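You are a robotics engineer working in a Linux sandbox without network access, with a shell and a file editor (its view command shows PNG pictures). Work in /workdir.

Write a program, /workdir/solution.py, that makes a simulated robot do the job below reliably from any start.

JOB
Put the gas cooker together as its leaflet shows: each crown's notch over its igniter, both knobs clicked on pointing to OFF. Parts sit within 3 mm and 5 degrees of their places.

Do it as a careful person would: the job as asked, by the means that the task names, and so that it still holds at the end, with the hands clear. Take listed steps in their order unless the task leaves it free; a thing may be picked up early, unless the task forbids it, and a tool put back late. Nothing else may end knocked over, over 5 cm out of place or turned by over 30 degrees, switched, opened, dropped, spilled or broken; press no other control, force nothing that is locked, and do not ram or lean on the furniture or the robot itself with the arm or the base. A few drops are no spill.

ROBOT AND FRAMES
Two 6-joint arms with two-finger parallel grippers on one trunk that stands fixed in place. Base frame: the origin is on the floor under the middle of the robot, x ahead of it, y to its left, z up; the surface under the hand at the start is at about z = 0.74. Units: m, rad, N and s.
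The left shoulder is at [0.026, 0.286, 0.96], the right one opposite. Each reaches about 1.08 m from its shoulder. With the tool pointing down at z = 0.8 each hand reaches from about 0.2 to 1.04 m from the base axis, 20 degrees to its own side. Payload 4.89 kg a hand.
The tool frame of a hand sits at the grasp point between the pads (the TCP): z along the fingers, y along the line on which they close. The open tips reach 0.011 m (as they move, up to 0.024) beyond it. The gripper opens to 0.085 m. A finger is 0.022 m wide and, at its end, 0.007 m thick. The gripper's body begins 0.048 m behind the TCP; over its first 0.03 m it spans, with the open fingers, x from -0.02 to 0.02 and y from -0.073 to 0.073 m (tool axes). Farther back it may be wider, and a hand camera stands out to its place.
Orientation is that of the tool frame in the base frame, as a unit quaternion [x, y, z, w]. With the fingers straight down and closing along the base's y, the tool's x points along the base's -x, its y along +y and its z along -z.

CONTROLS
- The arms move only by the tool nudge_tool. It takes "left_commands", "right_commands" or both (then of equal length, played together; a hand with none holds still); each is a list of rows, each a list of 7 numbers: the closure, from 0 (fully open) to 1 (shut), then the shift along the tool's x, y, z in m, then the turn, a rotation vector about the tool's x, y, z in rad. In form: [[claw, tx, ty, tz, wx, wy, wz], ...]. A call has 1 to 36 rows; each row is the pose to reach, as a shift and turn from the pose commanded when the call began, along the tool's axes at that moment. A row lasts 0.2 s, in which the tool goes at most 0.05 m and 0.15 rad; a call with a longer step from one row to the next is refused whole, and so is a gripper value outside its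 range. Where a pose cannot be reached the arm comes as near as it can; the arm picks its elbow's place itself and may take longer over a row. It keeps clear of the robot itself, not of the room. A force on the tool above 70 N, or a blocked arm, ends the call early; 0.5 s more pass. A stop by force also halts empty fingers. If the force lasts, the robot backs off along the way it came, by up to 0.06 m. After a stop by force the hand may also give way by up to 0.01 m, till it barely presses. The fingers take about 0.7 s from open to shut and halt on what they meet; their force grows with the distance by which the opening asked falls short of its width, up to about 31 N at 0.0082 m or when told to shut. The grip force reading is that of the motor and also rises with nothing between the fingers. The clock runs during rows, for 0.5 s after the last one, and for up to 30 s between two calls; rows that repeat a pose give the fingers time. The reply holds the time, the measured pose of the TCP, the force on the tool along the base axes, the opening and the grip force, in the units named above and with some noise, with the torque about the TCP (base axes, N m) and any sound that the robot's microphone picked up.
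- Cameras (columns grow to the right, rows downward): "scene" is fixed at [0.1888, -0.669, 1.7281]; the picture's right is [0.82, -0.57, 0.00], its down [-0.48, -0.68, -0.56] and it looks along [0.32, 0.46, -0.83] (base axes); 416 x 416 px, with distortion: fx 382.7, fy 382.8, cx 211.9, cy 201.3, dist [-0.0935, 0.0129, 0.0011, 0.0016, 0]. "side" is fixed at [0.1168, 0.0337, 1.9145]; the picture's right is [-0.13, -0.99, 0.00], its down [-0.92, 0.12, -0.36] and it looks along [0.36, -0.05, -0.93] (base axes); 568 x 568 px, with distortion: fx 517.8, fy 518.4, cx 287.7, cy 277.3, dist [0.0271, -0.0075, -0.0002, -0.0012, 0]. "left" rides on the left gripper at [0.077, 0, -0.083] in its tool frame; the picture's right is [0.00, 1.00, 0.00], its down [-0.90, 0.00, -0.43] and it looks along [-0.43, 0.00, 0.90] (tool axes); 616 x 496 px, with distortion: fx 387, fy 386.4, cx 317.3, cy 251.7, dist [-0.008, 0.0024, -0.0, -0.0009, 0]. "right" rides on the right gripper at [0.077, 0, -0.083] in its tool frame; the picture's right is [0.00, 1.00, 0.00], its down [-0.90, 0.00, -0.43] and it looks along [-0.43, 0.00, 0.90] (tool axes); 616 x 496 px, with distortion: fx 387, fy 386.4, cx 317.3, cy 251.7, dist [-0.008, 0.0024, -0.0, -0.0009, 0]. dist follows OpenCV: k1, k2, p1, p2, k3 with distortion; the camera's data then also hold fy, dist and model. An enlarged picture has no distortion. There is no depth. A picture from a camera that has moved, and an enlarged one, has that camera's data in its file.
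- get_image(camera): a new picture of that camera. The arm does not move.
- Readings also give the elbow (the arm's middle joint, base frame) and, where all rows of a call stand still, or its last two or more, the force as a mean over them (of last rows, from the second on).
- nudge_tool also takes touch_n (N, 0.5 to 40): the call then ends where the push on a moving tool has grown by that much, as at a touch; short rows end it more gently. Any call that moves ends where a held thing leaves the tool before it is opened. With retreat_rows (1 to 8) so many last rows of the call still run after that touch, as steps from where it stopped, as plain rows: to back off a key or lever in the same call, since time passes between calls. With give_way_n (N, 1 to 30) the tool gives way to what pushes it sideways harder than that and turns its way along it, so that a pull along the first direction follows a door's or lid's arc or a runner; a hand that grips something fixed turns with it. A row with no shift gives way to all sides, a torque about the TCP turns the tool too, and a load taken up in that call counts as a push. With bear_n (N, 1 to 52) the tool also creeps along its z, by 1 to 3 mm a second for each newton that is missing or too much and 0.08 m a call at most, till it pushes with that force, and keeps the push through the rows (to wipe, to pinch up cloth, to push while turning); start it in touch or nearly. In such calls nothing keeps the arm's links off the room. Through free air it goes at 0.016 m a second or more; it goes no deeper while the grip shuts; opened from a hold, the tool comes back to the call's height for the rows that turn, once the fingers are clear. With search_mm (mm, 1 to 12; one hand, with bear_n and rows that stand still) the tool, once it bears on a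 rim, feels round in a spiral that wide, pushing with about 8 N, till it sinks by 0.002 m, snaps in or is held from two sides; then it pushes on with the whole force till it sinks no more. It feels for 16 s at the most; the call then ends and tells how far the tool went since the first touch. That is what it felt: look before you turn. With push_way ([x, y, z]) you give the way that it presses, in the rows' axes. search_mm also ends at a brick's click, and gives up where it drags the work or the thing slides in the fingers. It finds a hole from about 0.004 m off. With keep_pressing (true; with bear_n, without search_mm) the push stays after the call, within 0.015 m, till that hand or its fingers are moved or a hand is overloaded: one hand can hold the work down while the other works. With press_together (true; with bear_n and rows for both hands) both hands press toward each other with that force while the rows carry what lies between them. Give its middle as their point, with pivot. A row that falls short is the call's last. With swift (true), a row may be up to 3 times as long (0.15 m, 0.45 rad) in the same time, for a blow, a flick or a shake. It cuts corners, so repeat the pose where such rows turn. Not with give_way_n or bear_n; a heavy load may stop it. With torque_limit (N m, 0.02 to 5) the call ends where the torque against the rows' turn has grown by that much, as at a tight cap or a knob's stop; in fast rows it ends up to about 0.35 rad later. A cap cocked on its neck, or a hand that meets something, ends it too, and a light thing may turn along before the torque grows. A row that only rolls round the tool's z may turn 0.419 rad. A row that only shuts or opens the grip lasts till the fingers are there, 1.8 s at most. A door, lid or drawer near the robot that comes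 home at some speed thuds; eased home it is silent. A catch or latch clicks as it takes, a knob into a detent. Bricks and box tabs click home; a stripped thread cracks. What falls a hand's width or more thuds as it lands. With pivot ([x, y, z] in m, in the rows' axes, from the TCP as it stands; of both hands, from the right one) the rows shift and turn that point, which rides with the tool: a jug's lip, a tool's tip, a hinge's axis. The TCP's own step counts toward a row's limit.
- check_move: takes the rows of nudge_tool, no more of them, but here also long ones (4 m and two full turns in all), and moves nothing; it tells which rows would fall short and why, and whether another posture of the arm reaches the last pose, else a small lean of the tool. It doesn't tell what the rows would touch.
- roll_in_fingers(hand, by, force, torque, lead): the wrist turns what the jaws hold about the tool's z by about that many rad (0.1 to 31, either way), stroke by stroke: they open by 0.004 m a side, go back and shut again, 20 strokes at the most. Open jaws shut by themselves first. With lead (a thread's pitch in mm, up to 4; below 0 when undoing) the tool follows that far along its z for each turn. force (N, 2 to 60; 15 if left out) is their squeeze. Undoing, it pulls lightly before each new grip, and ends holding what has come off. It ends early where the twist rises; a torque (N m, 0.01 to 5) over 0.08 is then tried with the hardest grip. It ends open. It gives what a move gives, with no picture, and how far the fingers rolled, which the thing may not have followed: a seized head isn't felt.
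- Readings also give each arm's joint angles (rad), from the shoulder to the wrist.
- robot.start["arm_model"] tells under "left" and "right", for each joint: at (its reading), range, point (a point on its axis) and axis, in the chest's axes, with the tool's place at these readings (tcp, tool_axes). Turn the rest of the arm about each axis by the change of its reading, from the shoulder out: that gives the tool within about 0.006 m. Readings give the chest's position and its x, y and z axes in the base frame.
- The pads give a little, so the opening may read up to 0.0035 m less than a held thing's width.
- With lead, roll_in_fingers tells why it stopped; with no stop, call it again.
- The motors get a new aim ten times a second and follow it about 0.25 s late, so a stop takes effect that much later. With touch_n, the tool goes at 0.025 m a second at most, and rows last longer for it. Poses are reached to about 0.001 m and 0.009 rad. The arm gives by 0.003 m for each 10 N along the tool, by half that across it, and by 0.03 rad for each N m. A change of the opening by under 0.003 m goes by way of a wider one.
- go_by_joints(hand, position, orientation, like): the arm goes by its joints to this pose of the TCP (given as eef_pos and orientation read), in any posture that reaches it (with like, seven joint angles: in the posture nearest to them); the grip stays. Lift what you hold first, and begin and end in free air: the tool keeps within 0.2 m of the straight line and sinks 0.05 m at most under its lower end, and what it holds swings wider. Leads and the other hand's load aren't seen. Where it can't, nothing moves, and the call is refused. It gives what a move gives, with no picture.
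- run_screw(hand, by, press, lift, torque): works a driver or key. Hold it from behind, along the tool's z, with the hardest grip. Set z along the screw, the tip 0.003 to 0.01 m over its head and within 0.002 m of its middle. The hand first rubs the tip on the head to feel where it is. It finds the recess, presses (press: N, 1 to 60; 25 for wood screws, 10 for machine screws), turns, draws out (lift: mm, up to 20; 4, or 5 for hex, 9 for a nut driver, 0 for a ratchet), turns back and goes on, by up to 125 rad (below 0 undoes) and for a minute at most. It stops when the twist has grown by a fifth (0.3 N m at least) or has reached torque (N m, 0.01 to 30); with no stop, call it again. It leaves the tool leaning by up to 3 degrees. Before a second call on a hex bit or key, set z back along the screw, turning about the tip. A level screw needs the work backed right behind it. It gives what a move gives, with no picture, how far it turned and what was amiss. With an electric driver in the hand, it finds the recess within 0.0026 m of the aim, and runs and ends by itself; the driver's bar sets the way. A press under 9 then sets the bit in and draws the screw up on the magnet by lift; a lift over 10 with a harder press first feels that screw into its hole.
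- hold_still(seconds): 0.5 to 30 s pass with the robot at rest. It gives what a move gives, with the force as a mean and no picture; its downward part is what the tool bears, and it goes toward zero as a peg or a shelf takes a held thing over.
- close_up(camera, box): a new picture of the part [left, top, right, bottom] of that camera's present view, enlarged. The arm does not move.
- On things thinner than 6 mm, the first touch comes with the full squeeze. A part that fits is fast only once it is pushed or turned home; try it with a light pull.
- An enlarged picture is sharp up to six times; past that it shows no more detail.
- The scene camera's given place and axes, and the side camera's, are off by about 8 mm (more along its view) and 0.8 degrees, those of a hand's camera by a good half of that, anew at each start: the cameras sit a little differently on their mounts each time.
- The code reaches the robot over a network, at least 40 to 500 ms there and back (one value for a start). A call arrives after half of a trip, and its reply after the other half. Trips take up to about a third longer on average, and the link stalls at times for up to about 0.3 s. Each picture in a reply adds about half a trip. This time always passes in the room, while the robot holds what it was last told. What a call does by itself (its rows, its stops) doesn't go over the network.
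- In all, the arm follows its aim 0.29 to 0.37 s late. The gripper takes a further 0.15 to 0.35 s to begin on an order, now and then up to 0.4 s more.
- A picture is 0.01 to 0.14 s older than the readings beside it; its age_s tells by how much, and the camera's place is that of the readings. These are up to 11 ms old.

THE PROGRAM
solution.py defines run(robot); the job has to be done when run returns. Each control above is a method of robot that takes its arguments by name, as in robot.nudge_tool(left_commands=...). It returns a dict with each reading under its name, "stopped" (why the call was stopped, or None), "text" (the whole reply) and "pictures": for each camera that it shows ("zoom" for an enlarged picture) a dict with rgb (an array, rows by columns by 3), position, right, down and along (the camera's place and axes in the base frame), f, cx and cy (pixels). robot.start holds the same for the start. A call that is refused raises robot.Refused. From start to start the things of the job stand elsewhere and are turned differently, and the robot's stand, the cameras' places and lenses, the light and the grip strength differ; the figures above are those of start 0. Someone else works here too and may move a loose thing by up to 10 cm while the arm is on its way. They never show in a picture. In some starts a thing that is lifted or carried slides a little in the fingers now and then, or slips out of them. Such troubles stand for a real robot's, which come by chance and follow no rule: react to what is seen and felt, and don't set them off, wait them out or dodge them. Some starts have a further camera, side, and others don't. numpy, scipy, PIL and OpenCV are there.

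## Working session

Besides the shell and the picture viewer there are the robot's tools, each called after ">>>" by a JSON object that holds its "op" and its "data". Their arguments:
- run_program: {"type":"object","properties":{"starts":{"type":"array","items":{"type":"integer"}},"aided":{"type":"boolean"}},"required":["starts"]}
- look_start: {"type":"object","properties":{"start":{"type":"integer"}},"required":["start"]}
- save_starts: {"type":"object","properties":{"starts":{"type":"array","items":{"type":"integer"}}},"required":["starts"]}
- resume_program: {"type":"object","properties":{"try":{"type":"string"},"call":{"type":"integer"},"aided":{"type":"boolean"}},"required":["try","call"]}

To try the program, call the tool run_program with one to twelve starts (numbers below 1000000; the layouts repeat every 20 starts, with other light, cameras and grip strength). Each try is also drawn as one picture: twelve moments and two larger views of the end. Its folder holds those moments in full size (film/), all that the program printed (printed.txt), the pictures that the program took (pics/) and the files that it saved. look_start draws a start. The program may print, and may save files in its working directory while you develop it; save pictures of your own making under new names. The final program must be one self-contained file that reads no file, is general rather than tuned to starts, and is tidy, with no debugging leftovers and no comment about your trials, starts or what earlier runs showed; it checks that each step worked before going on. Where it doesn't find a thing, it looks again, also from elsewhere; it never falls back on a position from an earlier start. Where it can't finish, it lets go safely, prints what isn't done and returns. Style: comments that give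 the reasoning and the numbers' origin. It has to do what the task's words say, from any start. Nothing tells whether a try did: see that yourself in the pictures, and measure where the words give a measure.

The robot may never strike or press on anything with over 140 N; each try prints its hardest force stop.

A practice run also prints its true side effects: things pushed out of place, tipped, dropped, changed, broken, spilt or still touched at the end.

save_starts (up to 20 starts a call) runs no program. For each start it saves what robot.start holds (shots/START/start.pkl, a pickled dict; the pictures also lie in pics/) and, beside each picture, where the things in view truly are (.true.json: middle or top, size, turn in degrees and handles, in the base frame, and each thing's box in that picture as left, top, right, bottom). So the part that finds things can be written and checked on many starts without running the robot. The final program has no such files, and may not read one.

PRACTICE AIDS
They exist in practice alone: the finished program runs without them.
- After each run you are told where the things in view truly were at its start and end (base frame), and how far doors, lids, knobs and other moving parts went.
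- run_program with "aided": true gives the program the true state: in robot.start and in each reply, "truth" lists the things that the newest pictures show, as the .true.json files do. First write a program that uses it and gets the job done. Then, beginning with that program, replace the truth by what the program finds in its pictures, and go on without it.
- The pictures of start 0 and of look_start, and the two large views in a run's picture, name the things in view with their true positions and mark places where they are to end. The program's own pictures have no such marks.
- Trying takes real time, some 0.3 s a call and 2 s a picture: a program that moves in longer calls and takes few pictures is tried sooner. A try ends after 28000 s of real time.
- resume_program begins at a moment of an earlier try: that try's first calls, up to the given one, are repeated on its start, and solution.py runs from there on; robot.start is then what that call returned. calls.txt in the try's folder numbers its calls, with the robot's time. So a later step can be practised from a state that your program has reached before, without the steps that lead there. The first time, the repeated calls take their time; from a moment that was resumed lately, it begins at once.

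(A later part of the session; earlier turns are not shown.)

```bash
cd /workdir && cat src/g_job.py
```

```text
# ---------------------------------------------------------------------------
# The job
# ---------------------------------------------------------------------------

class Part:
    """A part in the pose in which it was last seen, and how sure that sighting was (0 to 1)."""

    def __init__(self, shape, pose, sure=1.0):
        self.shape, self.pose, self.sure = shape, pose, sure

    @property
    def middle(self):
        return apply(self.pose, self.shape.middle)

    def hulls(self):
        return [apply(self.pose, hull) for hull in self.shape.hulls]


class Step(Part):
    """A part in its place: on which burner and where on the cooker. Its pose follows from the cooker's."""

    def __init__(self, shape, size, place):
        super().__init__(shape, None)
        self.size, self.place = size, place
        self.name = shape.name if size in shape.name else f'{shape.name} of the {size} burner'

    def covers(self, other):
        """Whether this part has to come off before the other can be handled."""
        stack = ('pan', 'crown', 'cap', 'grid')
        return (self.size == other.size and self.shape.kind in stack
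                and other.shape.kind in stack[:stack.index(self.shape.kind)])


def leaflet_steps():
    """The leaflet's steps in their order: pans, crowns, caps, grids, knobs.

    A pan lies on the plate. A crown's ring (10 mm over its foot) lies on the 22 mm burner, with its
    notch toward the knobs, where the igniter stands. A cap's disc (8 mm over its foot) lies on the
    crown. A grid's legs stand on the plate inside the sockets. A knob sits on its spindle's collar,
    with its stripe toward the burners, where OFF is marked.
    """
    return [Step(shapes[size], size, shift(at + np.multiply(offset, MM)) @ turn(Z * yaw))
            for shapes, offset, yaw in ((PANS, (0, 0, 0), 0), (CROWNS, (0, 0, 12), np.pi), (CAPS, (0, 0, 29), 0),
                                        (dict.fromkeys(BURNER_AT, GRID), (0, 0, 0.7), 0),
                                        (dict.fromkeys(BURNER_AT, KNOB), SPINDLE_OFFSET / MM + (0, 0, 2), 0))
            for size, at in BURNER_AT.items()]


def misfit(shape, pose, goal):
    """How far a part is from its place, as a share of what is allowed.

    The job allows 3 mm and 5 degrees, of which some is kept for the error of measuring. Caps and
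    knobs are glossy black, so their height and slope are measured less well; but one that is not
    home rides 8 mm or more high. A grid with one leg out of its socket slopes by only 3 degrees.
    """
    error = inverse(goal) @ pose
    middle = apply(error, shape.middle) - shape.middle
    high, tilted, twisted = {'cap': (4, 5, 5), 'knob': (4.5, 5, 4.5), 'grid': (2.6, 2, 3.5)}.get(shape.kind, (2.6, 3.5, 3.5))
    twist = wrap(yaw_of(error), shape.period) if shape.period else 0
    return max(norm(middle[:2]) / (2.4 * MM), abs(middle[2]) / (high * MM), tilt_of(error) / (tilted * DEG), abs(twist) / (twisted * DEG))


# How far over its seat a part first meets the cooker: a pan meets the burner, a crown the igniter,
# a cap the crown, a grid the sockets and a knob the spindle.
ENTRY = {'pan': 22 * MM, 'crown': 12 * MM, 'cap': 8 * MM, 'grid': 7 * MM, 'knob': 15 * MM}
# A true match is believed at 0.5 or more even in deep shade, and mostly at 0.7; a false one seldom above 0.45.
LIKELY, CERTAIN = 0.47, 0.6


class Bench:
    """What lies on the table, and how the hands get about and look at it."""

    def __init__(self, robot):
        readings = dict(robot.start)
        self.hands = [Hand(robot, readings, name) for name in ('left', 'right')]
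        self.steps = leaflet_steps()
        self.cooker = None
        self.boards = []
        self.fitted = []    # the steps that are done
        self.loose = []     # sightings of the other parts
        self.surveys = self.patches_tried = 0

    def things(self, but=()):
        return [part for part in self.fitted + self.loose if part.sure > LIKELY and part not in but]

    def terrain(self, but=()):
        if self.cooker is None:
            # Nothing of the job stands higher than this, the leaflet aside.
            return Terrain(TABLE + 0.12, [])
        hulls = [apply(self.cooker, hull) for hull in cooker_hulls()] + self.boards
        hulls += [apply(part.pose, solid) for part in self.things(but) for solid in part.shape.solids]
        return Terrain(self.cooker[2, 3] - PLATE_HEIGHT, hulls)

    def middle(self):
        """The middle of the work: the cooker's, or straight ahead while that is not known."""
        if self.cooker is None:
            return np.array([0.57, 0, TABLE + PLATE_HEIGHT])
        return apply(self.cooker, PLATE.mean(axis=0))

    def hand_for(self, point):
        return self.hands[int(point[1] < self.middle()[1])]

    # ----- getting about -----

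    def park(self, hand):
        rest = shift([0.36, self.middle()[1] + 0.37 * hand.side, TABLE + 0.31]) @ DOWN
        if gap(hand.pose, rest)[0] > 0.02:
            hand.move(*route(hand, rest, self.terrain()), step=0.048)

    def travel(self, hand, target):
        """Take a hand to a pose through free air, with the other hand out of the way."""
        self.park(self.hands[hand is self.hands[0]])
        stopped = hand.move(*route(hand, target, self.terrain()), step=0.03 if hand.load else 0.048)
        if stopped:
            raise Trouble(f'the {hand.name} hand was stopped on its way ({stopped})')

    def view_from(self, hand, eye, pitch, yaw=0.0):
        self.travel(hand, camera_pose(eye, pitch, yaw))
        return hand.look()

    def eye_for(self, hand, point, back, inward, height):
        """A place for the camera over a point; never far out, where a wall or the shelf may be."""
        x, y, _ = self.middle()
        return np.clip(point + [-back, -hand.side * inward, height], (0.22, y - 0.4, 0), (x + 0.2, y + 0.4, 2))

    def view_of(self, hand, point, back=0.02, inward=0.0, height=0.24):
        eye = self.eye_for(hand, point, back, inward, height)
        # Aimed a little beyond the point, which then shows above the fingers.
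        return self.view_from(hand, eye, np.arctan2(point[0] - eye[0], height) + 8 * DEG)

    def slanted_view_of(self, hand, part, first):
        """A second picture of a part, well apart from the first and from a side where nothing hides it."""
        terrain, rim = self.terrain(), part.middle + circle(0.4 * part.shape.width, 0, 8)

        def drawback(offset):
            eye = self.eye_for(hand, part.middle, *offset)
            sight_lines = rim[:, None] + np.linspace(0.03, 0.4, 20)[:, None] * (eye - rim[:, None])
            return np.mean(terrain.depth(sight_lines, terrain.tight) > 0) + max(1 - norm(eye - first.eye) / 0.08, 0)

        return self.view_of(hand, part.middle, *min(((0.1, 0.06, 0.21), (0.1, -0.06, 0.21), (0, 0.11, 0.21), (0, -0.11, 0.21)),
                                                    key=drawback))

    def masked(self, views, shape, point=None):
        """The views without the fitted things that could pass for a part's edges, and without
        the plate if the part lies beside the cooker, where the plate may hide it."""
        known = self.fitted + [Part(COOKER, self.cooker)]
        hulls = [hull for part in known if part.shape.cue == shape.cue for hull in part.hulls()]
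        if point is not None and not over_cooker(self.cooker, point, 0.4 * shape.width):
            hulls.append(apply(self.cooker, PLATE))
        return [view.without(hulls) for view in views]

    # ----- the cooker -----

    def set_cooker(self, pose):
        """Take in the cooker's pose, and face each hand's own measure of it the same way."""
        self.cooker = pose
        for step in self.steps:
            step.pose = pose @ step.place
        for hand in self.hands:
            if hand.cooker[:3, 0] @ pose[:3, 0] < 0:
                hand.cooker = hand.cooker @ turn(Z * np.pi)

    def overviews(self, hand, rows):
        return [self.view_from(hand, (x, 0.12 * hand.side, TABLE + 0.40), 12 * DEG) for x in rows]

    def find_cooker(self):
        """Find the cooker, and measure it and each camera's mount. Gives the pictures taken."""
        views = {hand: [] for hand in self.hands}
        for rows in ((0.42, 0.58), (0.33, 0.5), (0.46, 0.66)):
            for hand in self.hands:
                views[hand] += self.overviews(hand, rows)
            score, guess = sweep(COOKER, sum(views.values(), []), TABLE + PLATE_HEIGHT, 1)[0]
            if score < 0.4:
                continue
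            self.cooker = guess
            if all(self.measure_cooker(hand, guess, views[hand]) for hand in self.hands[::-1]):
                self.set_cooker(face_cooker(self.hands[1].cooker, sum(views.values(), [])))
                return sum(views.values(), [])
            self.cooker = None
        raise Missing('the cooker was not found')

    def measure_cooker(self, hand, guess, views):
        """Only turning the camera tells its mount's error from the cooker's place, so look from three sides."""
        for yaw, slant in ((0, 35), (75, 15), (-75, 15)):
            eye = guess[:3, 3] + 0.29 * (Z * np.cos(slant * DEG) - heading(yaw * DEG) * np.sin(slant * DEG))
            views.append(self.view_from(hand, eye, (slant + 6) * DEG, yaw * DEG))
        hand.mount, hand.cooker, miss = calibrate(guess, views)
        return miss is not None and miss < 0.6

    def follow_cooker(self, hand, view, resting=()):
        """See by its sockets whether the cooker stands where it did, and measure it anew if not. Tells if it has moved."""
        def shifted(pose):
            return norm(apply(pose, SOCKETS) - apply(hand.cooker, SOCKETS)).max() > 2 * MM

        view = view.without([hull for part in self.fitted + list(resting) for hull in part.hulls()])
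        match, pose = settle(COOKER, hand.cooker, [view], 3, spread((2, 2, FIXED), (FIXED, FIXED, FIXED)))
        note('sockets', match, agreement(COOKER, pose, view)[1], pose[:3, 3] - hand.cooker[:3, 3])
        if agreement(COOKER, pose, view)[1] < 0.12 or (match > 0.35 and not shifted(pose)):
            return False
        views = self.overviews(hand, self.middle()[0] - np.array([0.15, 0]))
        guesses = [hand.cooker] + [guess for _, guess in sweep(COOKER, views, hand.cooker[2, 3], 3)]
        match, pose = max((settle(COOKER, guess, views, 9, FLAT) for guess in guesses), key=lambda trial: trial[0])
        pose = max((pose, pose @ turn(Z * np.pi)), key=lambda way: way[:3, 0] @ hand.cooker[:3, 0])
        note('cooker again', match, pose, hand.cooker)
        if match < 0.35 or not shifted(pose):
            return False
        move = pose @ inverse(hand.cooker)
        for each in self.hands:
            each.cooker = move @ each.cooker
        self.set_cooker(move @ self.cooker)
        return True

    # ----- the loose parts -----

    def rivals(self, part):
        """Other sightings that would be the same thing: at the same spot, and alike in colour and size."""
        return [other for other in self.loose if other is not part and other.shape.cue == part.shape.cue
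                and 0.5 < other.shape.width / part.shape.width < 2
                and norm((other.middle - part.middle)[:2]) < 0.3 * max(other.shape.width, part.shape.width)]

    def remember(self, part):
        """Keep a sighting, unless a surer one says that something else lies there."""
        rivals = self.rivals(part)
        if all(other.sure < max(part.sure, LIKELY) or other.shape is part.shape for other in rivals):
            self.loose = [other for other in self.loose if other not in rivals or part.sure < LIKELY] + [part]

    def survey(self, shapes, views=()):
        """Look over the whole table for these parts; each survey looks from other places than the last."""
        middle, views = self.middle(), list(views)
        spots = ([(-0.15, 0.37), (0.04, 0.37), (0.04, 0.08)], [(-0.22, 0.1), (-0.22, 0.4), (-0.05, 0.28), (0.1, 0.4), (0.1, 0.12)],
                 [(-0.1, 0.05), (-0.28, 0.25), (-0.08, 0.42), (0.12, 0.28), (0.12, 0.0)])[self.surveys % 3]
        self.surveys += 1
        for hand in self.hands:
            views += [self.view_from(hand, (max(middle[0] + x, 0.25), middle[1] + y * hand.side, middle[2] + 0.32), 10 * DEG)
                      for x, y in spots]
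        self.boards = self.boards or find_boards(views, middle)
        self.loose = [part for part in self.loose if part.shape not in shapes]
        found = [Part(shape, pose, sure) for shape in shapes
                 for sure, pose in candidates(shape, self.masked(views, shape), self.cooker)[:5]]
        for part in sorted(found, key=lambda part: -part.sure):
            self.remember(part)

    def follow_neighbours(self, hand, view):
        """Bring those loose parts up to date that a picture shows are no longer where they were seen."""
        for part in self.things(but=self.fitted):
            views = self.masked([view], part.shape, part.middle)
            if agreement(part.shape, part.pose, views[0])[1] > 0.8 and settle(part.shape, part.pose, views, 6, NEAR)[0] < 0.3:
                part.sure = 0.4
                for sure, pose in candidates(part.shape, views, hand.cooker, part.middle, 0.13)[:1]:
                    if sure > LIKELY:
                        part.sure, part.pose = sure, pose
                note('neighbour', part.shape.name, part.sure, part.pose)

    def inspect(self, shape, point):
        """Look closely for a part near a point. Gives its likeliest sighting and the pictures, or None."""
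        hand = self.hand_for(point)
        first = self.view_of(hand, point)
        self.loose = [part for part in self.loose if part.shape is not shape or norm((part.middle - point)[:2]) > 0.03]
        self.follow_neighbours(hand, first)
        sightings, aim, views = [], None, None
        for sure, pose in candidates(shape, self.masked([first], shape), hand.cooker, point, 0.17)[:4]:
            guess = Part(shape, pose)
            if any(other.sure > max(sure, CERTAIN) or other.shape is shape and other.sure > LIKELY for other in self.rivals(guess)):
                continue
            if aim is None or norm(guess.middle - aim) > 0.08:
                aim = guess.middle
                above = first if norm((aim - point)[:2]) < 0.07 else self.view_of(hand, aim)
                views = [above, self.slanted_view_of(hand, guess, above)]
            masked = self.masked(views, shape, guess.middle)
            sure, pose = make_out(shape, pose, masked, hand.cooker, self.terrain())
            note('made out', shape.name, sure, pose, view=views[1], pose=pose, shape=shape)
            if sure <= LIKELY and shape.width < FULL_OPENING:
                # In deep shade a part's edges may not show, though a patch of its colour does.
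                sure, pose = clear_mark(shape, guess.middle, masked, hand.cooker)
                note('mark', shape.name, sure, pose)
                sure = LIKELY * sure * (sure > 0.6)
            elif sure <= LIKELY:
< truncated lines 280-365 >
..._way:
            self.in_the_way.append(part.shape)      # or it would be walled in again at once
        self.take_away(other)
        return True

    def take_away(self, part):
        print(f'The {part.shape.name} is in the way.')
        if part in self.fitted:
            self.fitted.remove(part)
            self.remember(Part(part.shape, part.pose))
        self.in_the_way.append(part.shape)
        self.leads[part.shape] = part.middle

    def pick(self, hand, part, grip, views=None):
        """Grip a part and lift it clear. Without views, its pose and width are only rough guesses."""
        shape, pose, slack = part.shape, part.pose, 4 * MM if views else 20 * MM
        hand.closure = 1 - grip.opening / FULL_OPENING
        self.failed.append(pose @ grip.tool)
        self.travel(hand, pose @ grip.tool @ shift(-Z * 0.045))
        if views:
            # It may have been moved meanwhile: a last look from just above.
            views = self.masked(views + [hand.look()], shape, part.middle)
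            pose = settle(shape, pose, views, 3, LEVEL if shape.kind == 'cap' and tilt_of(pose) < 0.1 * DEG else NEAR)[1]
            match, share = agreement(shape, pose, views[-1])
            note('closer', shape.name, match, share, pose)
            if share > 0.25 and match < 0.45 * part.sure:
                raise Trouble(f'the {shape.name} is no longer where it was seen')
        target = pose @ grip.tool
        if not hand.move(target, step=0.005, touch_n=6) and gap(hand.pose, target)[0] > 2 * MM:
            hand.move(target, step=0.005, touch_n=6)
        note('down', (inverse(target) @ hand.pose)[:3, 3], gap(hand.pose, target)[1] / DEG, self.hands[0].readings['stopped'], hand.reading('wrist_force'))
        if np.any(np.greater(gap(hand.pose, target), (3 * MM, 4 * DEG))):
            raise Trouble(f'the fingers did not get down to the {shape.name}')
        hand.open_to(0)
        note('gripped', hand.opening, grip.width, (inverse(target) @ hand.pose)[:3, 3])
        if not max(grip.width - slack if views else 0, 1.5 * MM) < hand.opening < grip.width + slack:
            raise Trouble(f'the fingers did not close on the {shape.name} as expected')
        self.failed.pop()
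        self.loose = [other for other in self.loose if other is not part]
        # The pads have drawn the part to their middle and turned it to lie along them.
        slip = (inverse(hand.pose) @ target)[:3, 3] * [1, 0, 1]
        hand.load, self.grip = (shape, shift(slip) @ inverse(grip.tool)), grip
        hand.move(shift(Z * 0.025) @ hand.pose, step=0.015)

    def fish_out(self, hand, part):
        """Take a part that cannot be made out well with wide open fingers, and lay it in the open."""
        terrain = self.terrain([part])
        part.pose = shift([*part.middle[:2], terrain.table - 10 * MM])
        cost, grip = least(picking_costs(hand, part.pose, groping_grips(part.shape), terrain, self.failed))
        note('grope', part.shape.name, cost, part.pose @ grip.tool)
        if cost > HOPELESS:
            raise Trouble(f'the fingers cannot get at the {part.shape.name}')
        self.pick(hand, part, grip)
        self.lay_down(hand)

    def let_go(self, hand, distance=0.035):
        """Open the fingers, and draw them back along their length."""
        opening = self.grip.opening if hand.load else min(hand.opening + 0.01, FULL_OPENING)
        hand.load = None
        if hand.closure > 1 - opening / FULL_OPENING:
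            hand.open_to(opening)
        hand.move(hand.pose @ shift(-Z * distance), step=0.015)
        hand.closure = 0.0

    def set_down(self, hand):
        """Lower the held part till it touches, and leave it there."""
        shape, held = hand.load
        height = apply(hand.pose @ held, shape.corners)[:, 2].min() - (hand.cooker[2, 3] - PLATE_HEIGHT)
        hand.move(shift(-Z * (height + 25 * MM)) @ hand.pose, step=0.004, touch_n=5)
        part = Part(shape, hand.pose @ held, CERTAIN)
        note('set down', shape.name, part.pose, hand.pose, self.hands[0].readings['stopped'])
        self.remember(part)
        self.leads[shape] = part.middle
        # One that is let go at a tilt tips toward the hand, which has to leave it room.
        self.let_go(hand, 0.035 + shape.width * (tilt_of(part.pose) > 20 * DEG))

    def lay_down(self, hand):
        """Lay the held part on a free spot of the table, as nearly upright as the grip allows."""
        (shape, held), terrain = hand.load, self.terrain()
        spots = self.free_spots(hand, shape, hand.pose[:3, 3], terrain)
        cost, pose = best_resting(hand, shape, held, spots, self.grip.points, terrain)
        note('lay down', shape.name, cost, pose)
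        if cost < HOPELESS:
            self.used_spots.append(apply(pose, shape.middle) * [1, 1, 0] + (terrain.table + BOARD) * Z)
            self.travel(hand, shift(Z * 0.012) @ pose @ inverse(held))
        self.set_down(hand)

    # ----- fitting and checking -----

    def measure_in_hand(self, hand):
        """Measure from a picture how the part sits in the fingers."""
        shape, held = hand.load
        view = hand.look()
        guess, axes = view.tool @ held, view.tool[:3, :3]
        # Between flat pads a part tends to slide, or else to swing about the line on which they close.
        # The slope of a small black part is hard to see, so there the plainer accounts get a head start.
        accounts = [(0.0, spread((6, 6, 6), (12, 12, 12)))]
        if shape.kind in ('cap', 'knob'):
            accounts += [(0.1, spread((6, 6, 6), (FIXED, 12, FIXED), axes)), (0.18, spread((6, 6, 6), (FIXED,) * 3))]

        def best_fit(guesses, reach):
            trials = [(*settle(shape, start, [view], reach, prior), bonus) for start in guesses for bonus, prior in accounts]
            return max(trials, key=lambda trial: trial[0] + trial[2])[:2]

        match, pose = best_fit([guess], 3)
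        if match < 0.65:
            pinch = apply(view.tool, Z * (finger_reach(hand.opening) - 5 * MM))
            guesses = [shift(axes @ [x * MM, 0, z * MM]) @ turned(guess, axes[:, 1] * swung * DEG, pinch)
                       for x, z, swung in ((0, 0, 0), (-7, 0, 0), (7, 0, 0), (0, 7, 0), (0, 0, -10), (0, 0, 10), (0, 0, -22), (0, 0, 22))]
            match, pose = max((match + 0.05, pose), best_fit(guesses, 6), key=lambda trial: trial[0])
        note('in hand', shape.name, match, inverse(view.tool) @ pose, held, view=view, pose=pose, shape=shape)
        if match < 0.3:
            raise Trouble(f'the {shape.name} cannot be made out in the fingers')
        hand.load = shape, inverse(view.tool) @ pose

    def place(self, hand, step):
        """Carry the held part to its place, line it up there and lower it onto its seat."""
        shape, terrain, points = step.shape, self.terrain(), hand_points(self.grip.width, self.grip.width)
        goal = best_placing(hand, shape, hand.load[1], hand.cooker @ step.place, points, terrain)[1]
        entry = ENTRY[shape.kind] + 3 * MM
        hover = entry + (17 if shape.kind in ('pan', 'crown') else 9) * MM

        def over(height):
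            return shift(Z * height) @ goal @ inverse(hand.load[1])

        self.travel(hand, over(hover))
        for _ in range(4):
            self.measure_in_hand(hand)
            note('awk', awkwardness(hand, over(0), points, terrain))
            if awkwardness(hand, over(0), points, terrain) > 2 * BLOCKED:
                raise Trouble(f'the {shape.name} has shifted too far in the fingers')
            hand.move(over(hover), over(entry), step=0.01)
            if gap(hand.pose, over(entry))[0] > 1.2 * MM:
                hand.move(over(entry))
            note('entry', (hand.pose[:3, 3] - over(entry)[:3, 3]))
            hand.heard = ''
            stopped = hand.move(over(-2.5 * MM), step=0.003, touch_n=7)
            short = hand.pose[2, 3] - over(0)[2, 3]
            note('lowered', stopped, short, hand.pose[:3, 3] - over(0)[:3, 3], hand.reading('wrist_force'))
            if shape is KNOB and not hand.clicked:
                # The hole has next to no play, so the hand feels round for the spindle.
                hand.play([hand.pose] * 10, bear_n=15, search_mm=3)
                note('search', hand.clicked, hand.pose[:3, 3] - over(0)[:3, 3])
            if hand.clicked if shape is KNOB else short < 3.5 * MM:
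                self.leads[shape] = step.middle
                self.let_go(hand)
                return
            hand.move(shift(Z * (hover - short)) @ hand.pose, step=0.01)
        raise Trouble(f'the {step.name} would not go down onto its seat')

    def sits_right(self, hand, step, views, strictness=1.0):
        """Whether these views show a part in its place."""
        shape, goal = step.shape, hand.cooker @ step.place
        others = [part for part in self.fitted + [Part(COOKER, self.cooker)] if part is not step
                  and (part.shape.cue == shape.cue or part in self.fitted and part.covers(step))]
        views = [view.without([hull for part in others for hull in part.hulls()]) for view in views]
        # A slope has to be clearly the better account, as a shadow's edge can pass for one.
        (level, pose), (sloping, other) = (settle(shape, goal, views, 3, prior) for prior in (LEVEL, NEAR))
        if sloping > level + (0.1 if shape.kind in ('cap', 'knob') else 0.03):
            level, pose = sloping, other
        pointed = not shape.pointer or point_the_way(shape, pose, views)[1] > 0.25
        sights = support(shape, pose, views)[1]
        note('check', step.name, len(views), level, sights, pointed, misfit(shape, pose, goal), view=views[-1], pose=pose, shape=shape)
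        return pointed and sights > 0.4 and level > 0.4 * strictness and misfit(shape, pose, goal) < 1 / strictness

    def check(self, hand, step):
        """Look whether a part sits in its place; a close call is decided with more pictures from other sides."""
        views = []
        for back, inward, strictness in ((0.07, 0.0, 1.3), (-0.02, 0.05, 1.1), (0.03, -0.07, 1.0)):
            views.append(self.view_of(hand, step.middle, back, inward, 0.19))
            if len(views) == 1 and self.follow_cooker(hand, views[0], [step]):
                views = [self.view_of(hand, step.middle, back, inward, 0.19)]
            if self.sits_right(hand, step, views, strictness):
                return True
        return False

    def review(self):
        """Check all fitted parts again, and take back the steps that no longer hold."""
        self.in_doubt = False
        for step in sorted(self.fitted, key=lambda step: step.size):
            # A cap hides its crown, but could not sit right if the crown did not.
            hidden = step.shape.kind == 'crown' and any(top.covers(step) for top in self.fitted)
            if not hidden and not self.check(self.hand_for(step.middle), step):
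                print(f'The {step.name} no longer sits right.')
                self.fitted.remove(step)
                self.remember(Part(step.shape, step.pose))

    # ----- the whole -----

    def advance(self, step):
        """Handle one part: the one for this step, or whatever has to be laid aside first."""
        covering = [other for other in self.fitted if other.covers(step)]
        if covering and not self.in_the_way:
            self.take_away(max(covering, key=self.steps.index))
        shape = self.in_the_way[-1] if self.in_the_way else step.shape
        part, hand, views = self.find(shape, self.leads.get(shape), step.middle)
        self.leads[shape] = part.middle
        # A part on the table that is not certain may lie otherwise than it seems, if two grips have failed.
        misread = part.sure < CERTAIN and len(self.failed) % 3 == 2 and not over_cooker(self.cooker, part.middle)
        if part.sure <= LIKELY or misread and shape.width < FULL_OPENING:
            return self.fish_out(hand, part)
        aim = None if self.in_the_way else step
        if aim and misfit(shape, part.pose, hand.cooker @ step.place) < 1 and self.check(hand, step):
            self.loose.remove(part)     # it has come to rest in its place
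        else:
            cost, grip, straight = self.plan(hand, part, aim)
            note('grip', shape.name, hand.name, cost, straight, part.pose, grip and part.pose @ grip.tool)
            if cost > BLOCKED and self.make_room(hand, part, aim, cost):
                return
            if cost > HOPELESS:
                raise Trouble(f'the fingers cannot get at the {shape.name}')
            self.in_doubt |= bool(over_cooker(self.cooker, part.middle, shape.width / 2))
            self.pick(hand, part, grip, views)
            if not straight:
                self.lay_down(hand)
                del self.in_the_way[-1:]
                return
            self.place(hand, step)
            if not self.check(hand, step):
                self.remember(Part(shape, step.pose))
                raise Trouble(f'the {step.name} does not sit right')
        self.fitted.append(step)
        del self.leads[shape]
        self.failed, self.used_spots, self.patches_tried = [], [], 0

    def recover(self, trouble):
        """After a mishap: lay down what is held, and get the fingers clear."""
        print(f'Trouble: {trouble}.')
        if isinstance(trouble, Dropped):
            self.leads[trouble.shape] = np.array([*trouble.point[:2], self.cooker[2, 3] - 0.03])
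        for hand in self.hands:
            if hand.closure:
                self.in_doubt |= bool(over_cooker(self.cooker, hand.pose[:3, 3], 0.02))
            for action in (self.lay_down, self.set_down, self.let_go):
                try:
                    if hand.closure if action == self.let_go else hand.load:
                        action(hand)
                except Dropped as dropped:
                    return self.recover(dropped)
                except Trouble as further:
                    print(f'Trouble: {further}.')

    def assemble(self):
        self.survey({step.shape for step in self.steps}, self.find_cooker())
        # Ten tries would do if nothing went wrong.
        for _ in range(50):
            try:
                if self.undone():
                    self.advance(self.undone()[0])
                if not self.undone() or self.in_doubt and not self.in_the_way:
                    self.review()
                if not self.undone():
                    return
            except Trouble as trouble:
                self.recover(trouble)

    def run(self):
        try:
            self.assemble()
        except (Missing, Trouble) as reason:
            print(f'Stopped: {reason}.')
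        for hand in self.hands:
            try:
                self.park(hand)
            except Trouble as trouble:
                print(f'Trouble: {trouble}.')
        names = ', '.join(step.name for step in self.undone())
        print(f'Not done: {names}.' if names else 'The cooker is put together.')


def run(robot):
    Job(robot).run()
```

```bash
cd /workdir && sed -n 278,368p src/g_job.py
```

```text
                sure = LIKELY * sure * (sure > 0.6)
            elif sure <= LIKELY:
                continue
            part = Part(shape, pose, sure)
            if sure and all(other.sure < max(sure, LIKELY) for other in self.rivals(part) if other.shape is not shape):
                sightings.append((part, hand, views))
                if sure > CERTAIN:
                    break
        return max(sightings, key=lambda sighting: sighting[0].sure, default=None)

    def find(self, shape, lead, near):
        """Look for a part: first where it was last (lead), then at its likely places, those near
        a point first; when none is left, survey again. Gives the part, the hand and the pictures."""
        points, sightings = [] if lead is None else [lead], []
        for round_ in range(4):
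            if round_:
                self.survey([shape])
            # Faint sightings are only worth a look once a fresh survey has brought nothing better.
            likely = [part for part in self.loose if part.shape is shape and (round_ or part.sure > 0.35)]
            likely.sort(key=lambda part: 0.1 * norm(part.middle - near) - min(part.sure, 0.55))
            for point in points + [part.middle for part in likely]:
                sightings += filter(None, [self.inspect(shape, point)])
                if sightings and sightings[-1][0].sure > LIKELY:
                    self.remember(sightings[-1][0])
                    return sightings[-1]
            # A mere patch will do after a survey, and after more of them each time it has been tried.
            if sightings and round_ > self.patches_tried:
                self.patches_tried += 1
                return max(sightings, key=lambda sighting: sighting[0].sure)
            points = []
        raise Missing(f'the {shape.name} was not found')


class Job(Bench):
    """Handling the parts, step by step."""

    def __init__(self, robot):
        super().__init__(robot)
        self.leads = {}         # shape: the point where the part that was last handled should be
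        self.in_the_way = []    # shapes of the parts to be laid aside before anything else, the last one first
        self.failed = []        # tool poses from which a grip did not work
        self.used_spots = []
        self.grip = None
        self.in_doubt = False   # whether a mishap may have disturbed the fitted parts

    def undone(self):
        return [step for step in self.steps if step not in self.fitted]

    # ----- picking up and laying down -----

    def free_spots(self, hand, shape, point, terrain):
        """Up to ten places on the hand's side of the table with room for a part, as (cost, spot)."""
        room = np.vstack([circle(r, MM, 32) for r in np.linspace(0, 0.7 * shape.width + 0.015, 8)])
        middle = self.middle() * [1, 1, 0] + (terrain.table + BOARD) * Z
        # The table's front edge is about 0.2 m before the cooker's middle.
        spots = [middle + [x, y * hand.side, 0] for x in np.arange(-0.1 + 0.3 * shape.width, 0.16, 0.04)
                 for y in np.arange(0.17, 0.5, 0.04)]
        # Best near, wholly on a board or off it, and not where it has been laid to no avail before.
        spots = [(3 * norm(spot - point) + 3 * any(norm(spot - used) < 0.05 for used in self.used_spots)
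                  + 300 * np.ptp(np.minimum(terrain.depth(spot + 0.6 * room[:, None], terrain.tight), 0))
                  + 1000 * max(terrain.depth(spot + room, terrain.roomy), 0), spot) for spot in spots]
        spread_out = []
        for cost, spot in sorted(spots, key=lambda option: option[0]):
            if all(norm(spot - other) > 0.07 for _, other in spread_out):
                spread_out.append((cost, spot))
        return spread_out[:10]

    def plan(self, hand, part, step, but=()):
        """How to pick a part up: (cost, grip, whether it can go straight to the step's place)."""
        shape, pose, terrain = part.shape, part.pose, self.terrain([part, *but])
        cost, grip = grip_for_fitting(hand, shape, pose, hand.cooker @ step.place, terrain, self.failed) if step else (np.inf, None)
        if cost > EASY:
            spots = self.free_spots(hand, shape, part.middle, terrain)
            other_cost, other = grip_for_resting(hand, shape, pose, spots, terrain, self.failed, cost - 2)
            if other:
                return picking_costs(hand, pose, [other], terrain, self.failed)[0][0], other, False
        return cost, grip, True

    def make_room(self, hand, part, step, cost):
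        """If another part keeps the fingers from this one, have that laid aside first. Tells whether one does."""
        movable = [other for other in self.things() if other.shape is not part.shape and other.shape not in self.in_the_way
                   and norm(other.middle - part.middle) < 0.2
                   and not (other in self.fitted and (other.shape is KNOB or any(top.covers(other) for top in self.fitted)))]
        # Undoing a step is the worse of the two.
        eased, other = least((self.plan(hand, part, step, [other])[0] + 5 * (other in self.fitted), other) for other in movable)
        if eased > min(cost - 8, HOPELESS):
            return False
        if other in self.fitted and part.shape not in self.in_the_way:
            self.in_the_way.append(part.shape)      # or it would be walled in again at once
        self.take_away(other)
        return True
```

```bash
cd /workdir && cat src/f_plan.py src/e_hand.py
```

```text
# ---------------------------------------------------------------------------
# Choosing grips and paths
# ---------------------------------------------------------------------------

EASY, BLOCKED, HOPELESS = 7, 15, 60     # marks on the scale of awkwardness
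# The tilt (degrees) at which a part's centre of mass passes over its lowest edge, so that it no longer rights itself.
TOPPLE = {'pan': 95, 'crown': 80, 'cap': 85, 'grid': 64, 'knob': 61}


class Terrain:
    """How high things stand over each spot of the table."""

    CELL, CORNER = 2 * MM, np.array([0.0, -1.0])

    def __init__(self, table, hulls):
        self.table = table
        heights = np.full((1000, 650), table + MM, np.float32)
        for hull in sorted(hulls, key=lambda hull: hull[:, 2].max()):
            outline = cv2.convexHull(np.round((hull[:, :2] - self.CORNER) / self.CELL).astype(np.int32))
            cv2.fillConvexPoly(heights, outline, float(max(hull[:, 2].max(), table + MM)))
        self.tight = cv2.dilate(heights, np.ones((3, 3), np.uint8))
        # With 10 mm to spare all round, and as if there were a board everywhere.
        self.roomy = np.maximum(cv2.dilate(heights, cv2.getStructuringElement(cv2.MORPH_ELLIPSE, (11, 11))), table + BOARD)

    def depth(self, points, heights):
        """How far the deepest point is under a height map; below zero it is clear by that much."""
        at = np.clip(np.round((points[..., :2] - self.CORNER) / self.CELL).astype(int), 0, np.array(heights.shape[::-1]) - 1)
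        return (heights[at[..., 1], at[..., 0]] - points[..., 2]).max(axis=-1)


class Grip:
    """A way to hold a part: the tool's pose in the part's frame, the width it closes on,
    the opening to approach and let go with, and how much worse than the best way it is."""

    def __init__(self, tip, axes, width, spare, penalty=0.0):
        self.width, self.opening, self.penalty = width * MM, min((width + spare) * MM, FULL_OPENING), penalty
        self.tool = shift(np.asarray(tip) * MM) @ axes @ shift(-Z * finger_reach(self.width))

    @property
    def points(self):
        return hand_points(self.opening, self.width)


SPINS = [turn(Z * angle) for angle in np.arange(0, 360, 10) * DEG]


@functools.lru_cache(None)
def fitting_grips(shape):
    """The grips that are good enough to fit a part with. The finger tips' places are given in mm."""
    width = shape.width / MM
    if shape.kind == 'pan':
        # Wider than the gripper opens, so its 3.5 mm wall is pinched, with the fingers at the wall's slant.
        return [Grip(apply(spin, (width / 2 - 6.6, 0, 6)), spin @ turn(Y * 21 * DEG) @ roll @ DOWN, 3.5, 9.5)
                for spin in SPINS for roll in SPINS[9::18]]
    if shape.kind == 'crown':
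        # The tips stay above the ring's lower edge, and the fingers leave the notch in sight.
        return [Grip((0, 0, 12.5), spin @ DOWN, width, 16, abs(spin[1, 0]) + 0.3 * (spin[0, 0] < 0)) for spin in SPINS]
    if shape.kind == 'cap':
        return [Grip((0, 0, 7.3), spin @ DOWN, width, 16) for spin in SPINS]
    if shape.kind == 'grid':
        # By a pan support, as near the middle as the cap allows; best with the camera over the middle.
        return [Grip(apply(spin, (45, 0, 41)), spin @ roll @ DOWN, 5.5, 18, penalty)
                for spin in SPINS[::9] for roll, penalty in zip(SPINS[::18], (0, 3))]
    # The ridge lines a knob up between the pads; round the base will do where the ridge is out of reach.
    return ([Grip((0, 0, 17.5), spin @ DOWN, 10, 16) for spin in SPINS[::18]]
            + [Grip((0, 0, 7), spin @ DOWN, width, 14, 4) for spin in SPINS])


def swung_grips(contact, axes, width, pitches, inset=0.0):
    """Grips that close along y of these axes on one point, with the fingers swung about that line.

    The point lies well within the pads or, to keep them off the ground or a wall, near their end or a
    corner; inset moves it along the part's axis toward the hand.
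    """
    swings = [axes @ turn(Y * pitch * DEG) @ roll @ DOWN for pitch in pitches for roll in SPINS[::18]]
    return [Grip(contact - inset * swung[2, 2] * Z + apply(swung, (aside, 0, depth)), swung, width, spare, penalty)
            for swung in swings
            for aside, depth, spare, penalty in ((0, 8, 16, 0.5), (0, 4, 16, 1.5), (-7, 4, 16, 2.5), (7, 4, 16, 2.5), (0, 6, 7, 3))]


@functools.lru_cache(None)
def rescue_grips(shape):
    """Grips for a part that lies awkwardly; they serve to lay it down better."""
    width = shape.width / MM
    if shape.kind == 'pan':
        # From below, across the 24 mm ring, with one finger in the hole.
        families = [(apply(spin, (width / 2 - 12.7, 0, 1.5)), spin @ SPINS[9], 23.4, (145, 180, 215)) for spin in SPINS]
    elif shape.kind == 'grid':
        # By a support from above or outside; from below, where a support leaves the frame at 13 degrees.
        families = [(apply(spin, (48, 0, 52)), spin, 5.5, range(-40, 90, 20)) for spin in SPINS[::9]]
        families += [(apply(spin, (67, 0, 34)), spin @ turn(-Y * 13 * DEG) @ SPINS[9], 5.5, (123, 135, 155, 180, 205, 225, 237))
                     for spin in SPINS[::9]]
    else:
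        # Across the drum between its two rings, from any side.
        top, bottom = (mark[0][0, 2] / MM for mark in shape.skeleton)
        families = [(Z * (top + bottom) / 2, spin, width, range(0, 360, 15), (top - bottom) / 4) for spin in SPINS[:18]]
    return fitting_grips(shape) + [grip for family in families for grip in swung_grips(*family)]


@functools.lru_cache(None)
def groping_grips(shape):
    """Wide open grips for a small part whose place is known only roughly. The part is taken
    to stand 10 mm under the table, so that it is carried high enough however it hangs."""
    return [Grip(apply(spin, (aside, 0, 15 + rise)), spin @ turn(Y * lean * DEG) @ DOWN, shape.width / MM, 85, rise / 2 + abs(aside) / 4)
            for spin in SPINS for lean in range(-24, 25, 12) for aside in (-6, 0, 6) for rise in (0, 4, 8)]


def look_alikes(shape, pose):
    """The poses in which a part is fitted equally well."""
    return [pose @ turn(Z * angle) for angle in np.arange(0, 2 * np.pi - 0.01, shape.period or 15 * DEG)]


def awkwardness(hand, tool, points, terrain):
    """The cost of a tool pose: about 1 if all is well, and 20 if the hand is 4 mm into something."""
    bearing, roll, stretch, joints = hand.posture(tool)
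    points = np.vstack([apply(tool, points), wrist_points(joints)])
    cost = 0.1 * roll ** 2 + 100 * max(abs(roll) - hand.roll_limit + 0.5, 0) ** 2
    # Folded to under 0.18 of its stretch, the arm meets its own shoulder.
    cost += 4000 * max(0.26 - stretch, stretch - 0.9, 0) ** 2
    # Leaning is awkward, and most of all along the parallel joints, where the wrist locks.
    cost += 2 * (1 + tool[2, 2]) + 100 * max(abs(tool[:3, 2] @ heading(bearing + np.pi / 2)) - 0.8, 0)
    cost += 20 * np.clip(terrain.depth(points, terrain.tight) / (4 * MM), 0, 5)
    cost += 2 * np.clip(terrain.depth(points, terrain.roomy) / (10 * MM) + 0.5, 0, 1)
    # The table ends about 0.65 m to each side of the cooker, where a wall may stand,
    # and the leaflet leans back from about 0.21 m behind its middle.
    x, y, _ = (points - apply(hand.cooker, PLATE.mean(axis=0))).T
    behind = x - 0.20 - 0.7 * np.minimum(points[:, 2] - terrain.table, 0.3)
    return cost + 400 * max(np.abs(y).max() - 0.61, 0) + 400 * behind[np.abs(y) < 0.26].max(initial=0)


def least(options):
    """The option whose first entry, its cost, is lowest."""
    return min(options, key=lambda option: option[0], default=(np.inf, None))


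def best_placing(hand, shape, held, goal, points, terrain):
    """The least awkward of a goal's look-alikes for a part held so: (cost, pose of the part)."""
    return least((awkwardness(hand, pose @ inverse(held), points, terrain), pose) for pose in look_alikes(shape, goal))


def best_resting(hand, shape, held, spots, points, terrain, limit=np.inf):
    """How to lay a part that is held so on one of these (cost, spot) pairs: (cost, pose of the part).

    It is laid as nearly upright as the tool can lean, and tips the rest of the way by itself.
    """
    righting = swing(inverse(held)[:3, 2], -Z)
    lean, best = norm(righting), (limit, None)
    for tilt in np.array([0, 15, 30, 40, 45, 50, 55, 62, 68, 75, 85]) * DEG:
        risk = 3 * tilt + 20 * max(tilt - (TOPPLE[shape.kind] - 15) * DEG, 0)
        if lean - tilt > 82 * DEG or tilt > lean or risk > best[0]:
            continue
        for spin in SPINS[::2]:
            pose = spin @ turn(righting * tilt / max(lean, 1e-9))
            pose = shift(-apply(pose, shape.middle) * [1, 1, 0] - apply(pose, shape.corners)[:, 2].min() * Z) @ pose
            best = least([best] + [(risk + cost + awkwardness(hand, shift(spot) @ pose @ inverse(held), points, terrain),
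                                    shift(spot) @ pose) for cost, spot in spots if risk + cost < best[0]])
    return best


def picking_costs(hand, pose, grips, terrain, failed):
    """The grips that come from above, cheapest first: (cost, grip). Tool poses that failed before are shunned."""
    options = []
    for grip in grips:
        tool = pose @ grip.tool
        if tool[2, 2] < -np.cos(60 * DEG):
            repeats = sum(np.all(np.less(gap(tool, other), (0.012, 25 * DEG))) for other in failed)
            options.append((grip.penalty + 6 * repeats + awkwardness(hand, tool, grip.points, terrain), grip))
    return sorted(options, key=lambda option: option[0])


def grip_for_fitting(hand, shape, pose, goal, terrain, failed):
    """The fitting grip that is least awkward both where the part lies and where it goes: (cost, grip)."""
    options = picking_costs(hand, pose, fitting_grips(shape), terrain, failed)
    if not shape.period:
        return least(options)   # a round part can be turned to suit any grip
    placings = {grip: best_placing(hand, shape, inverse(grip.tool), goal, grip.points, terrain)[0] for grip in fitting_grips(shape)}
    return least((cost + placings[grip] - min(placings.values()), grip) for cost, grip in options)


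def grip_for_resting(hand, shape, pose, spots, terrain, failed, limit=np.inf):
    """The grip with which a part is best picked up and laid down: (cost, grip)."""
    best, slants = (limit, None), set()
    for cost, grip in picking_costs(hand, pose, rescue_grips(shape), terrain, failed):
        # Grips at the same slant to the part's axis lay it down alike.
        slant = tuple(np.round(grip.tool[2, :3], 1))
        if cost < min(best[0], HOPELESS) and slant not in slants:
            slants.add(slant)
            resting, pose = best_resting(hand, shape, inverse(grip.tool), spots, grip.points, terrain, best[0] - cost)
            if pose is not None:
                best = cost + resting, grip
    return best


def route(hand, target, terrain):
    """Tool poses that lead to a target in an arch over whatever stands on the way."""
    points, spare = hand_points((1 - hand.closure) * FULL_OPENING, hand.opening), 20 * MM
    if hand.load:
        shape, held = hand.load
        points = np.vstack([hand_points(hand.opening, hand.opening), apply(held, np.vstack([shape.corners, shape.on]))])
        spare = 12 * MM
    shares = np.linspace(0, 1, 60)
    path = hand.between(hand.pose, target, shares)
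    lifts = np.array([max(terrain.depth(np.vstack([apply(pose, points), wrist_points(hand.posture(pose)[3])]), terrain.roomy) + spare, 0)
                      for pose in path])
    # The arch is the taut string over the lifts that are needed.
    arch = [0]
    while arch[-1] < len(path) - 1:
        k = arch[-1]
        slopes = (lifts[k + 1:] - lifts[k]) / (shares[k + 1:] - shares[k])
        arch.append(len(path) - 1 - slopes[::-1].argmax())
    return *(shift(Z * lifts[k]) @ path[k] for k in arch if lifts[k] > 0), target


def camera_pose(eye, pitch, yaw=0.0):
    """The tool pose that puts the camera at a point, looking pitch ahead of straight down."""
    axes = turn(Z * yaw) @ turn(Y * (CAMERA_LEAN - pitch)) @ DOWN
    return shift(eye) @ axes @ shift(-CAMERA_ON_TOOL[:3, 3])


# ---------------------------------------------------------------------------
# Moving a hand
# ---------------------------------------------------------------------------

class Trouble(Exception):
    """A step did not go as meant; the part is looked for and tried again."""


class Missing(Exception):
    """A thing was not found, however it was looked for; the job cannot go on."""


class Dropped(Trouble):
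    """The part has left the fingers, about at this point."""

    def __init__(self, shape, point):
        super().__init__(f'the {shape.name} slipped out of the fingers')
        self.shape, self.point = shape, point


class Hand:
    """One arm with its gripper and camera. The newest readings are shared by both hands."""

    def __init__(self, robot, readings, name):
        self.robot, self.readings, self.name = robot, readings, name
        self.side = 1 if name == 'left' else -1
        self.closure = 0.0
        self.mount = np.eye(4)
        self.cooker = None      # the cooker's pose as this hand measures it
        self.load = None        # (shape, pose in the tool frame) of what it holds
        self.heard = ''         # the sounds during its moves
        # The arm is of the common six-joint type with three parallel joints; its lengths come from the model.
        model = robot.start['arm_model'][name]
        point = np.array(model['point']) + robot.start['chest position']
        across = np.array(model['axis'][1])

        def in_plane(vector):
            return norm(vector - across * (vector @ across))

        self.base = point[0]
        self.offset = (point[6] - point[0]) @ across
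        self.span = in_plane(point[3] - point[1]) + in_plane(point[4] - point[3])
        self.knuckle = abs((point[6] - point[4]) @ model['axis'][5])
        self.flange = abs(np.subtract(model['tcp'], model['point'][5]) @ model['axis'][6])
        self.roll_limit = model['range'][6][1]

    def reading(self, key):
        return self.readings[f'{self.name}_{key}']

    @property
    def pose(self):
        return frame(Rotation.from_quat(self.reading('orientation')).as_matrix(), self.reading('eef_pos'))

    @property
    def opening(self):
        return max(self.reading('gripper_width'), 0.0)

    @property
    def clicked(self):
        """A knob snaps as it takes and pops as it comes off."""
        return self.heard.rfind('snap') > self.heard.rfind('pop')

    def posture(self, tool):
        """For a tool pose: the arm's bearing, the last joint's angle, the share of the arm's
        full stretch that it takes, and the middles of the three wrist joints."""
        wrist = tool[:3, 3] - self.flange * tool[:3, 2]
        out = wrist - self.base
        bearing = np.arctan2(out[1], out[0]) - np.arcsin(np.clip(self.offset / norm(out[:2]), -1, 1))
        across = heading(bearing + np.pi / 2)
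        ahead = np.cross(tool[:3, 2], across)
        ahead /= norm(ahead) + 1e-9
        roll = np.arctan2(ahead @ tool[:3, 1], -ahead @ tool[:3, 0])
        second = wrist - self.knuckle * ahead
        first = second - self.offset * across
        return bearing, -roll, norm(first - self.base) / self.span, np.array([wrist, second, first])

    def split(self, tool):
        """A tool's orientation as a lean from straight down and a turn about the vertical. The turn
        is counted the way the last joint has to go, so that a path never runs into that joint's stop."""
        lean = swing(-Z, tool[:3, 2])
        twist = yaw_of(turn(-lean) @ tool @ inverse(DOWN))
        bearing, roll = self.posture(tool)[:2]
        return lean, bearing + roll + wrap(twist - bearing - roll)

    def between(self, start, end, shares):
        """Tool poses on the way from one to another; what is held goes in a straight line."""
        pivot = apply(self.load[1], self.load[0].middle) if self.load else np.zeros(3)
        first, last = ([*apply(tool, pivot), *np.hstack(self.split(tool))] for tool in (start, end))
        steps = [np.add(first, share * np.subtract(last, first)) for share in shares]
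        return [shift(step[:3]) @ turn(step[3:6]) @ turn(Z * step[6]) @ DOWN @ shift(-pivot) for step in steps]

    def play(self, poses, **options):
        """Send one call of rows, one for each pose. Gives why it stopped, or None."""
        start = self.pose
        back = inverse(start)
        rows = [[float(value) for value in (self.closure, *(back @ pose)[:3, 3], *rotation_vector((back @ pose)[:3, :3]))]
                for pose in poses]
        try:
            reply = self.robot.nudge_tool(**{self.name + '_commands': rows}, **options)
        except self.robot.Refused as refusal:
            raise Trouble(f'a move was refused ({refusal})') from None
        self.readings.update(reply)
        self.heard += str(reply.get('heard', ''))
        stopped = reply['stopped']
        if self.load and ('left the tool' in (stopped or '') or self.opening < 1.5 * MM):
            (shape, held), self.load = self.load, None
            first, last = (apply(tool @ held, shape.middle) for tool in (start, self.pose))
            # The arm goes on for about two rows after the loss.
            raise Dropped(shape, last + (first - last) * min(0.06 / (norm(first - last) + 1e-9), 1))
        return stopped

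    def move(self, *targets, step=0.04, **options):
        """Go through tool poses in rows of at most step (m). Gives why it stopped, or None."""
        poses = []
        for start, end in zip((self.pose,) + targets, targets):
            fine = self.between(start, end, np.linspace(0, 1, 9))
            legs = [inverse(a) @ b for a, b in zip(fine, fine[1:])]
            # A row may turn 0.15 rad; gentler rows turn less as well.
            rows = 8 * max(max(norm(leg[:3, 3]) / step, norm(rotation_vector(leg[:3, :3])) / min(0.13, 5 * step)) for leg in legs)
            poses += self.between(start, end, np.linspace(0, 1, int(rows) + 2)[1:])
        # Two rows at rest let the arm settle, so that the reading also holds for a picture.
        poses += poses[-1:] * 2
        while poses:
            # A call takes 36 rows, and a rotation vector is only unique below half a turn.
            turns = [norm(rotation_vector(self.pose[:3, :3].T @ pose[:3, :3])) for pose in poses[:36]]
            count = next((k for k, angle in enumerate(turns) if angle > 2.9), len(turns))
            stopped = self.play(poses[:count], **options)
            poses = poses[count:]
            if stopped:
                return stopped
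            if poses and norm(poses[0][:3, 3] - self.pose[:3, 3]) > 0.049:
                return 'it fell short'
        return None

    def open_to(self, opening):
        """Set the fingers while standing still; 0 grips with full force."""
        self.closure = float(np.clip(1 - opening / FULL_OPENING, 0, 1))
        self.play([self.pose] * 3)

    def look(self):
        """A picture, placed by the pose reading: that is truer than the place the picture comes with."""
        picture = self.robot.get_image(camera=self.name)['pictures'][self.name]
        return View(picture, self.pose, self.mount, self.opening)
```

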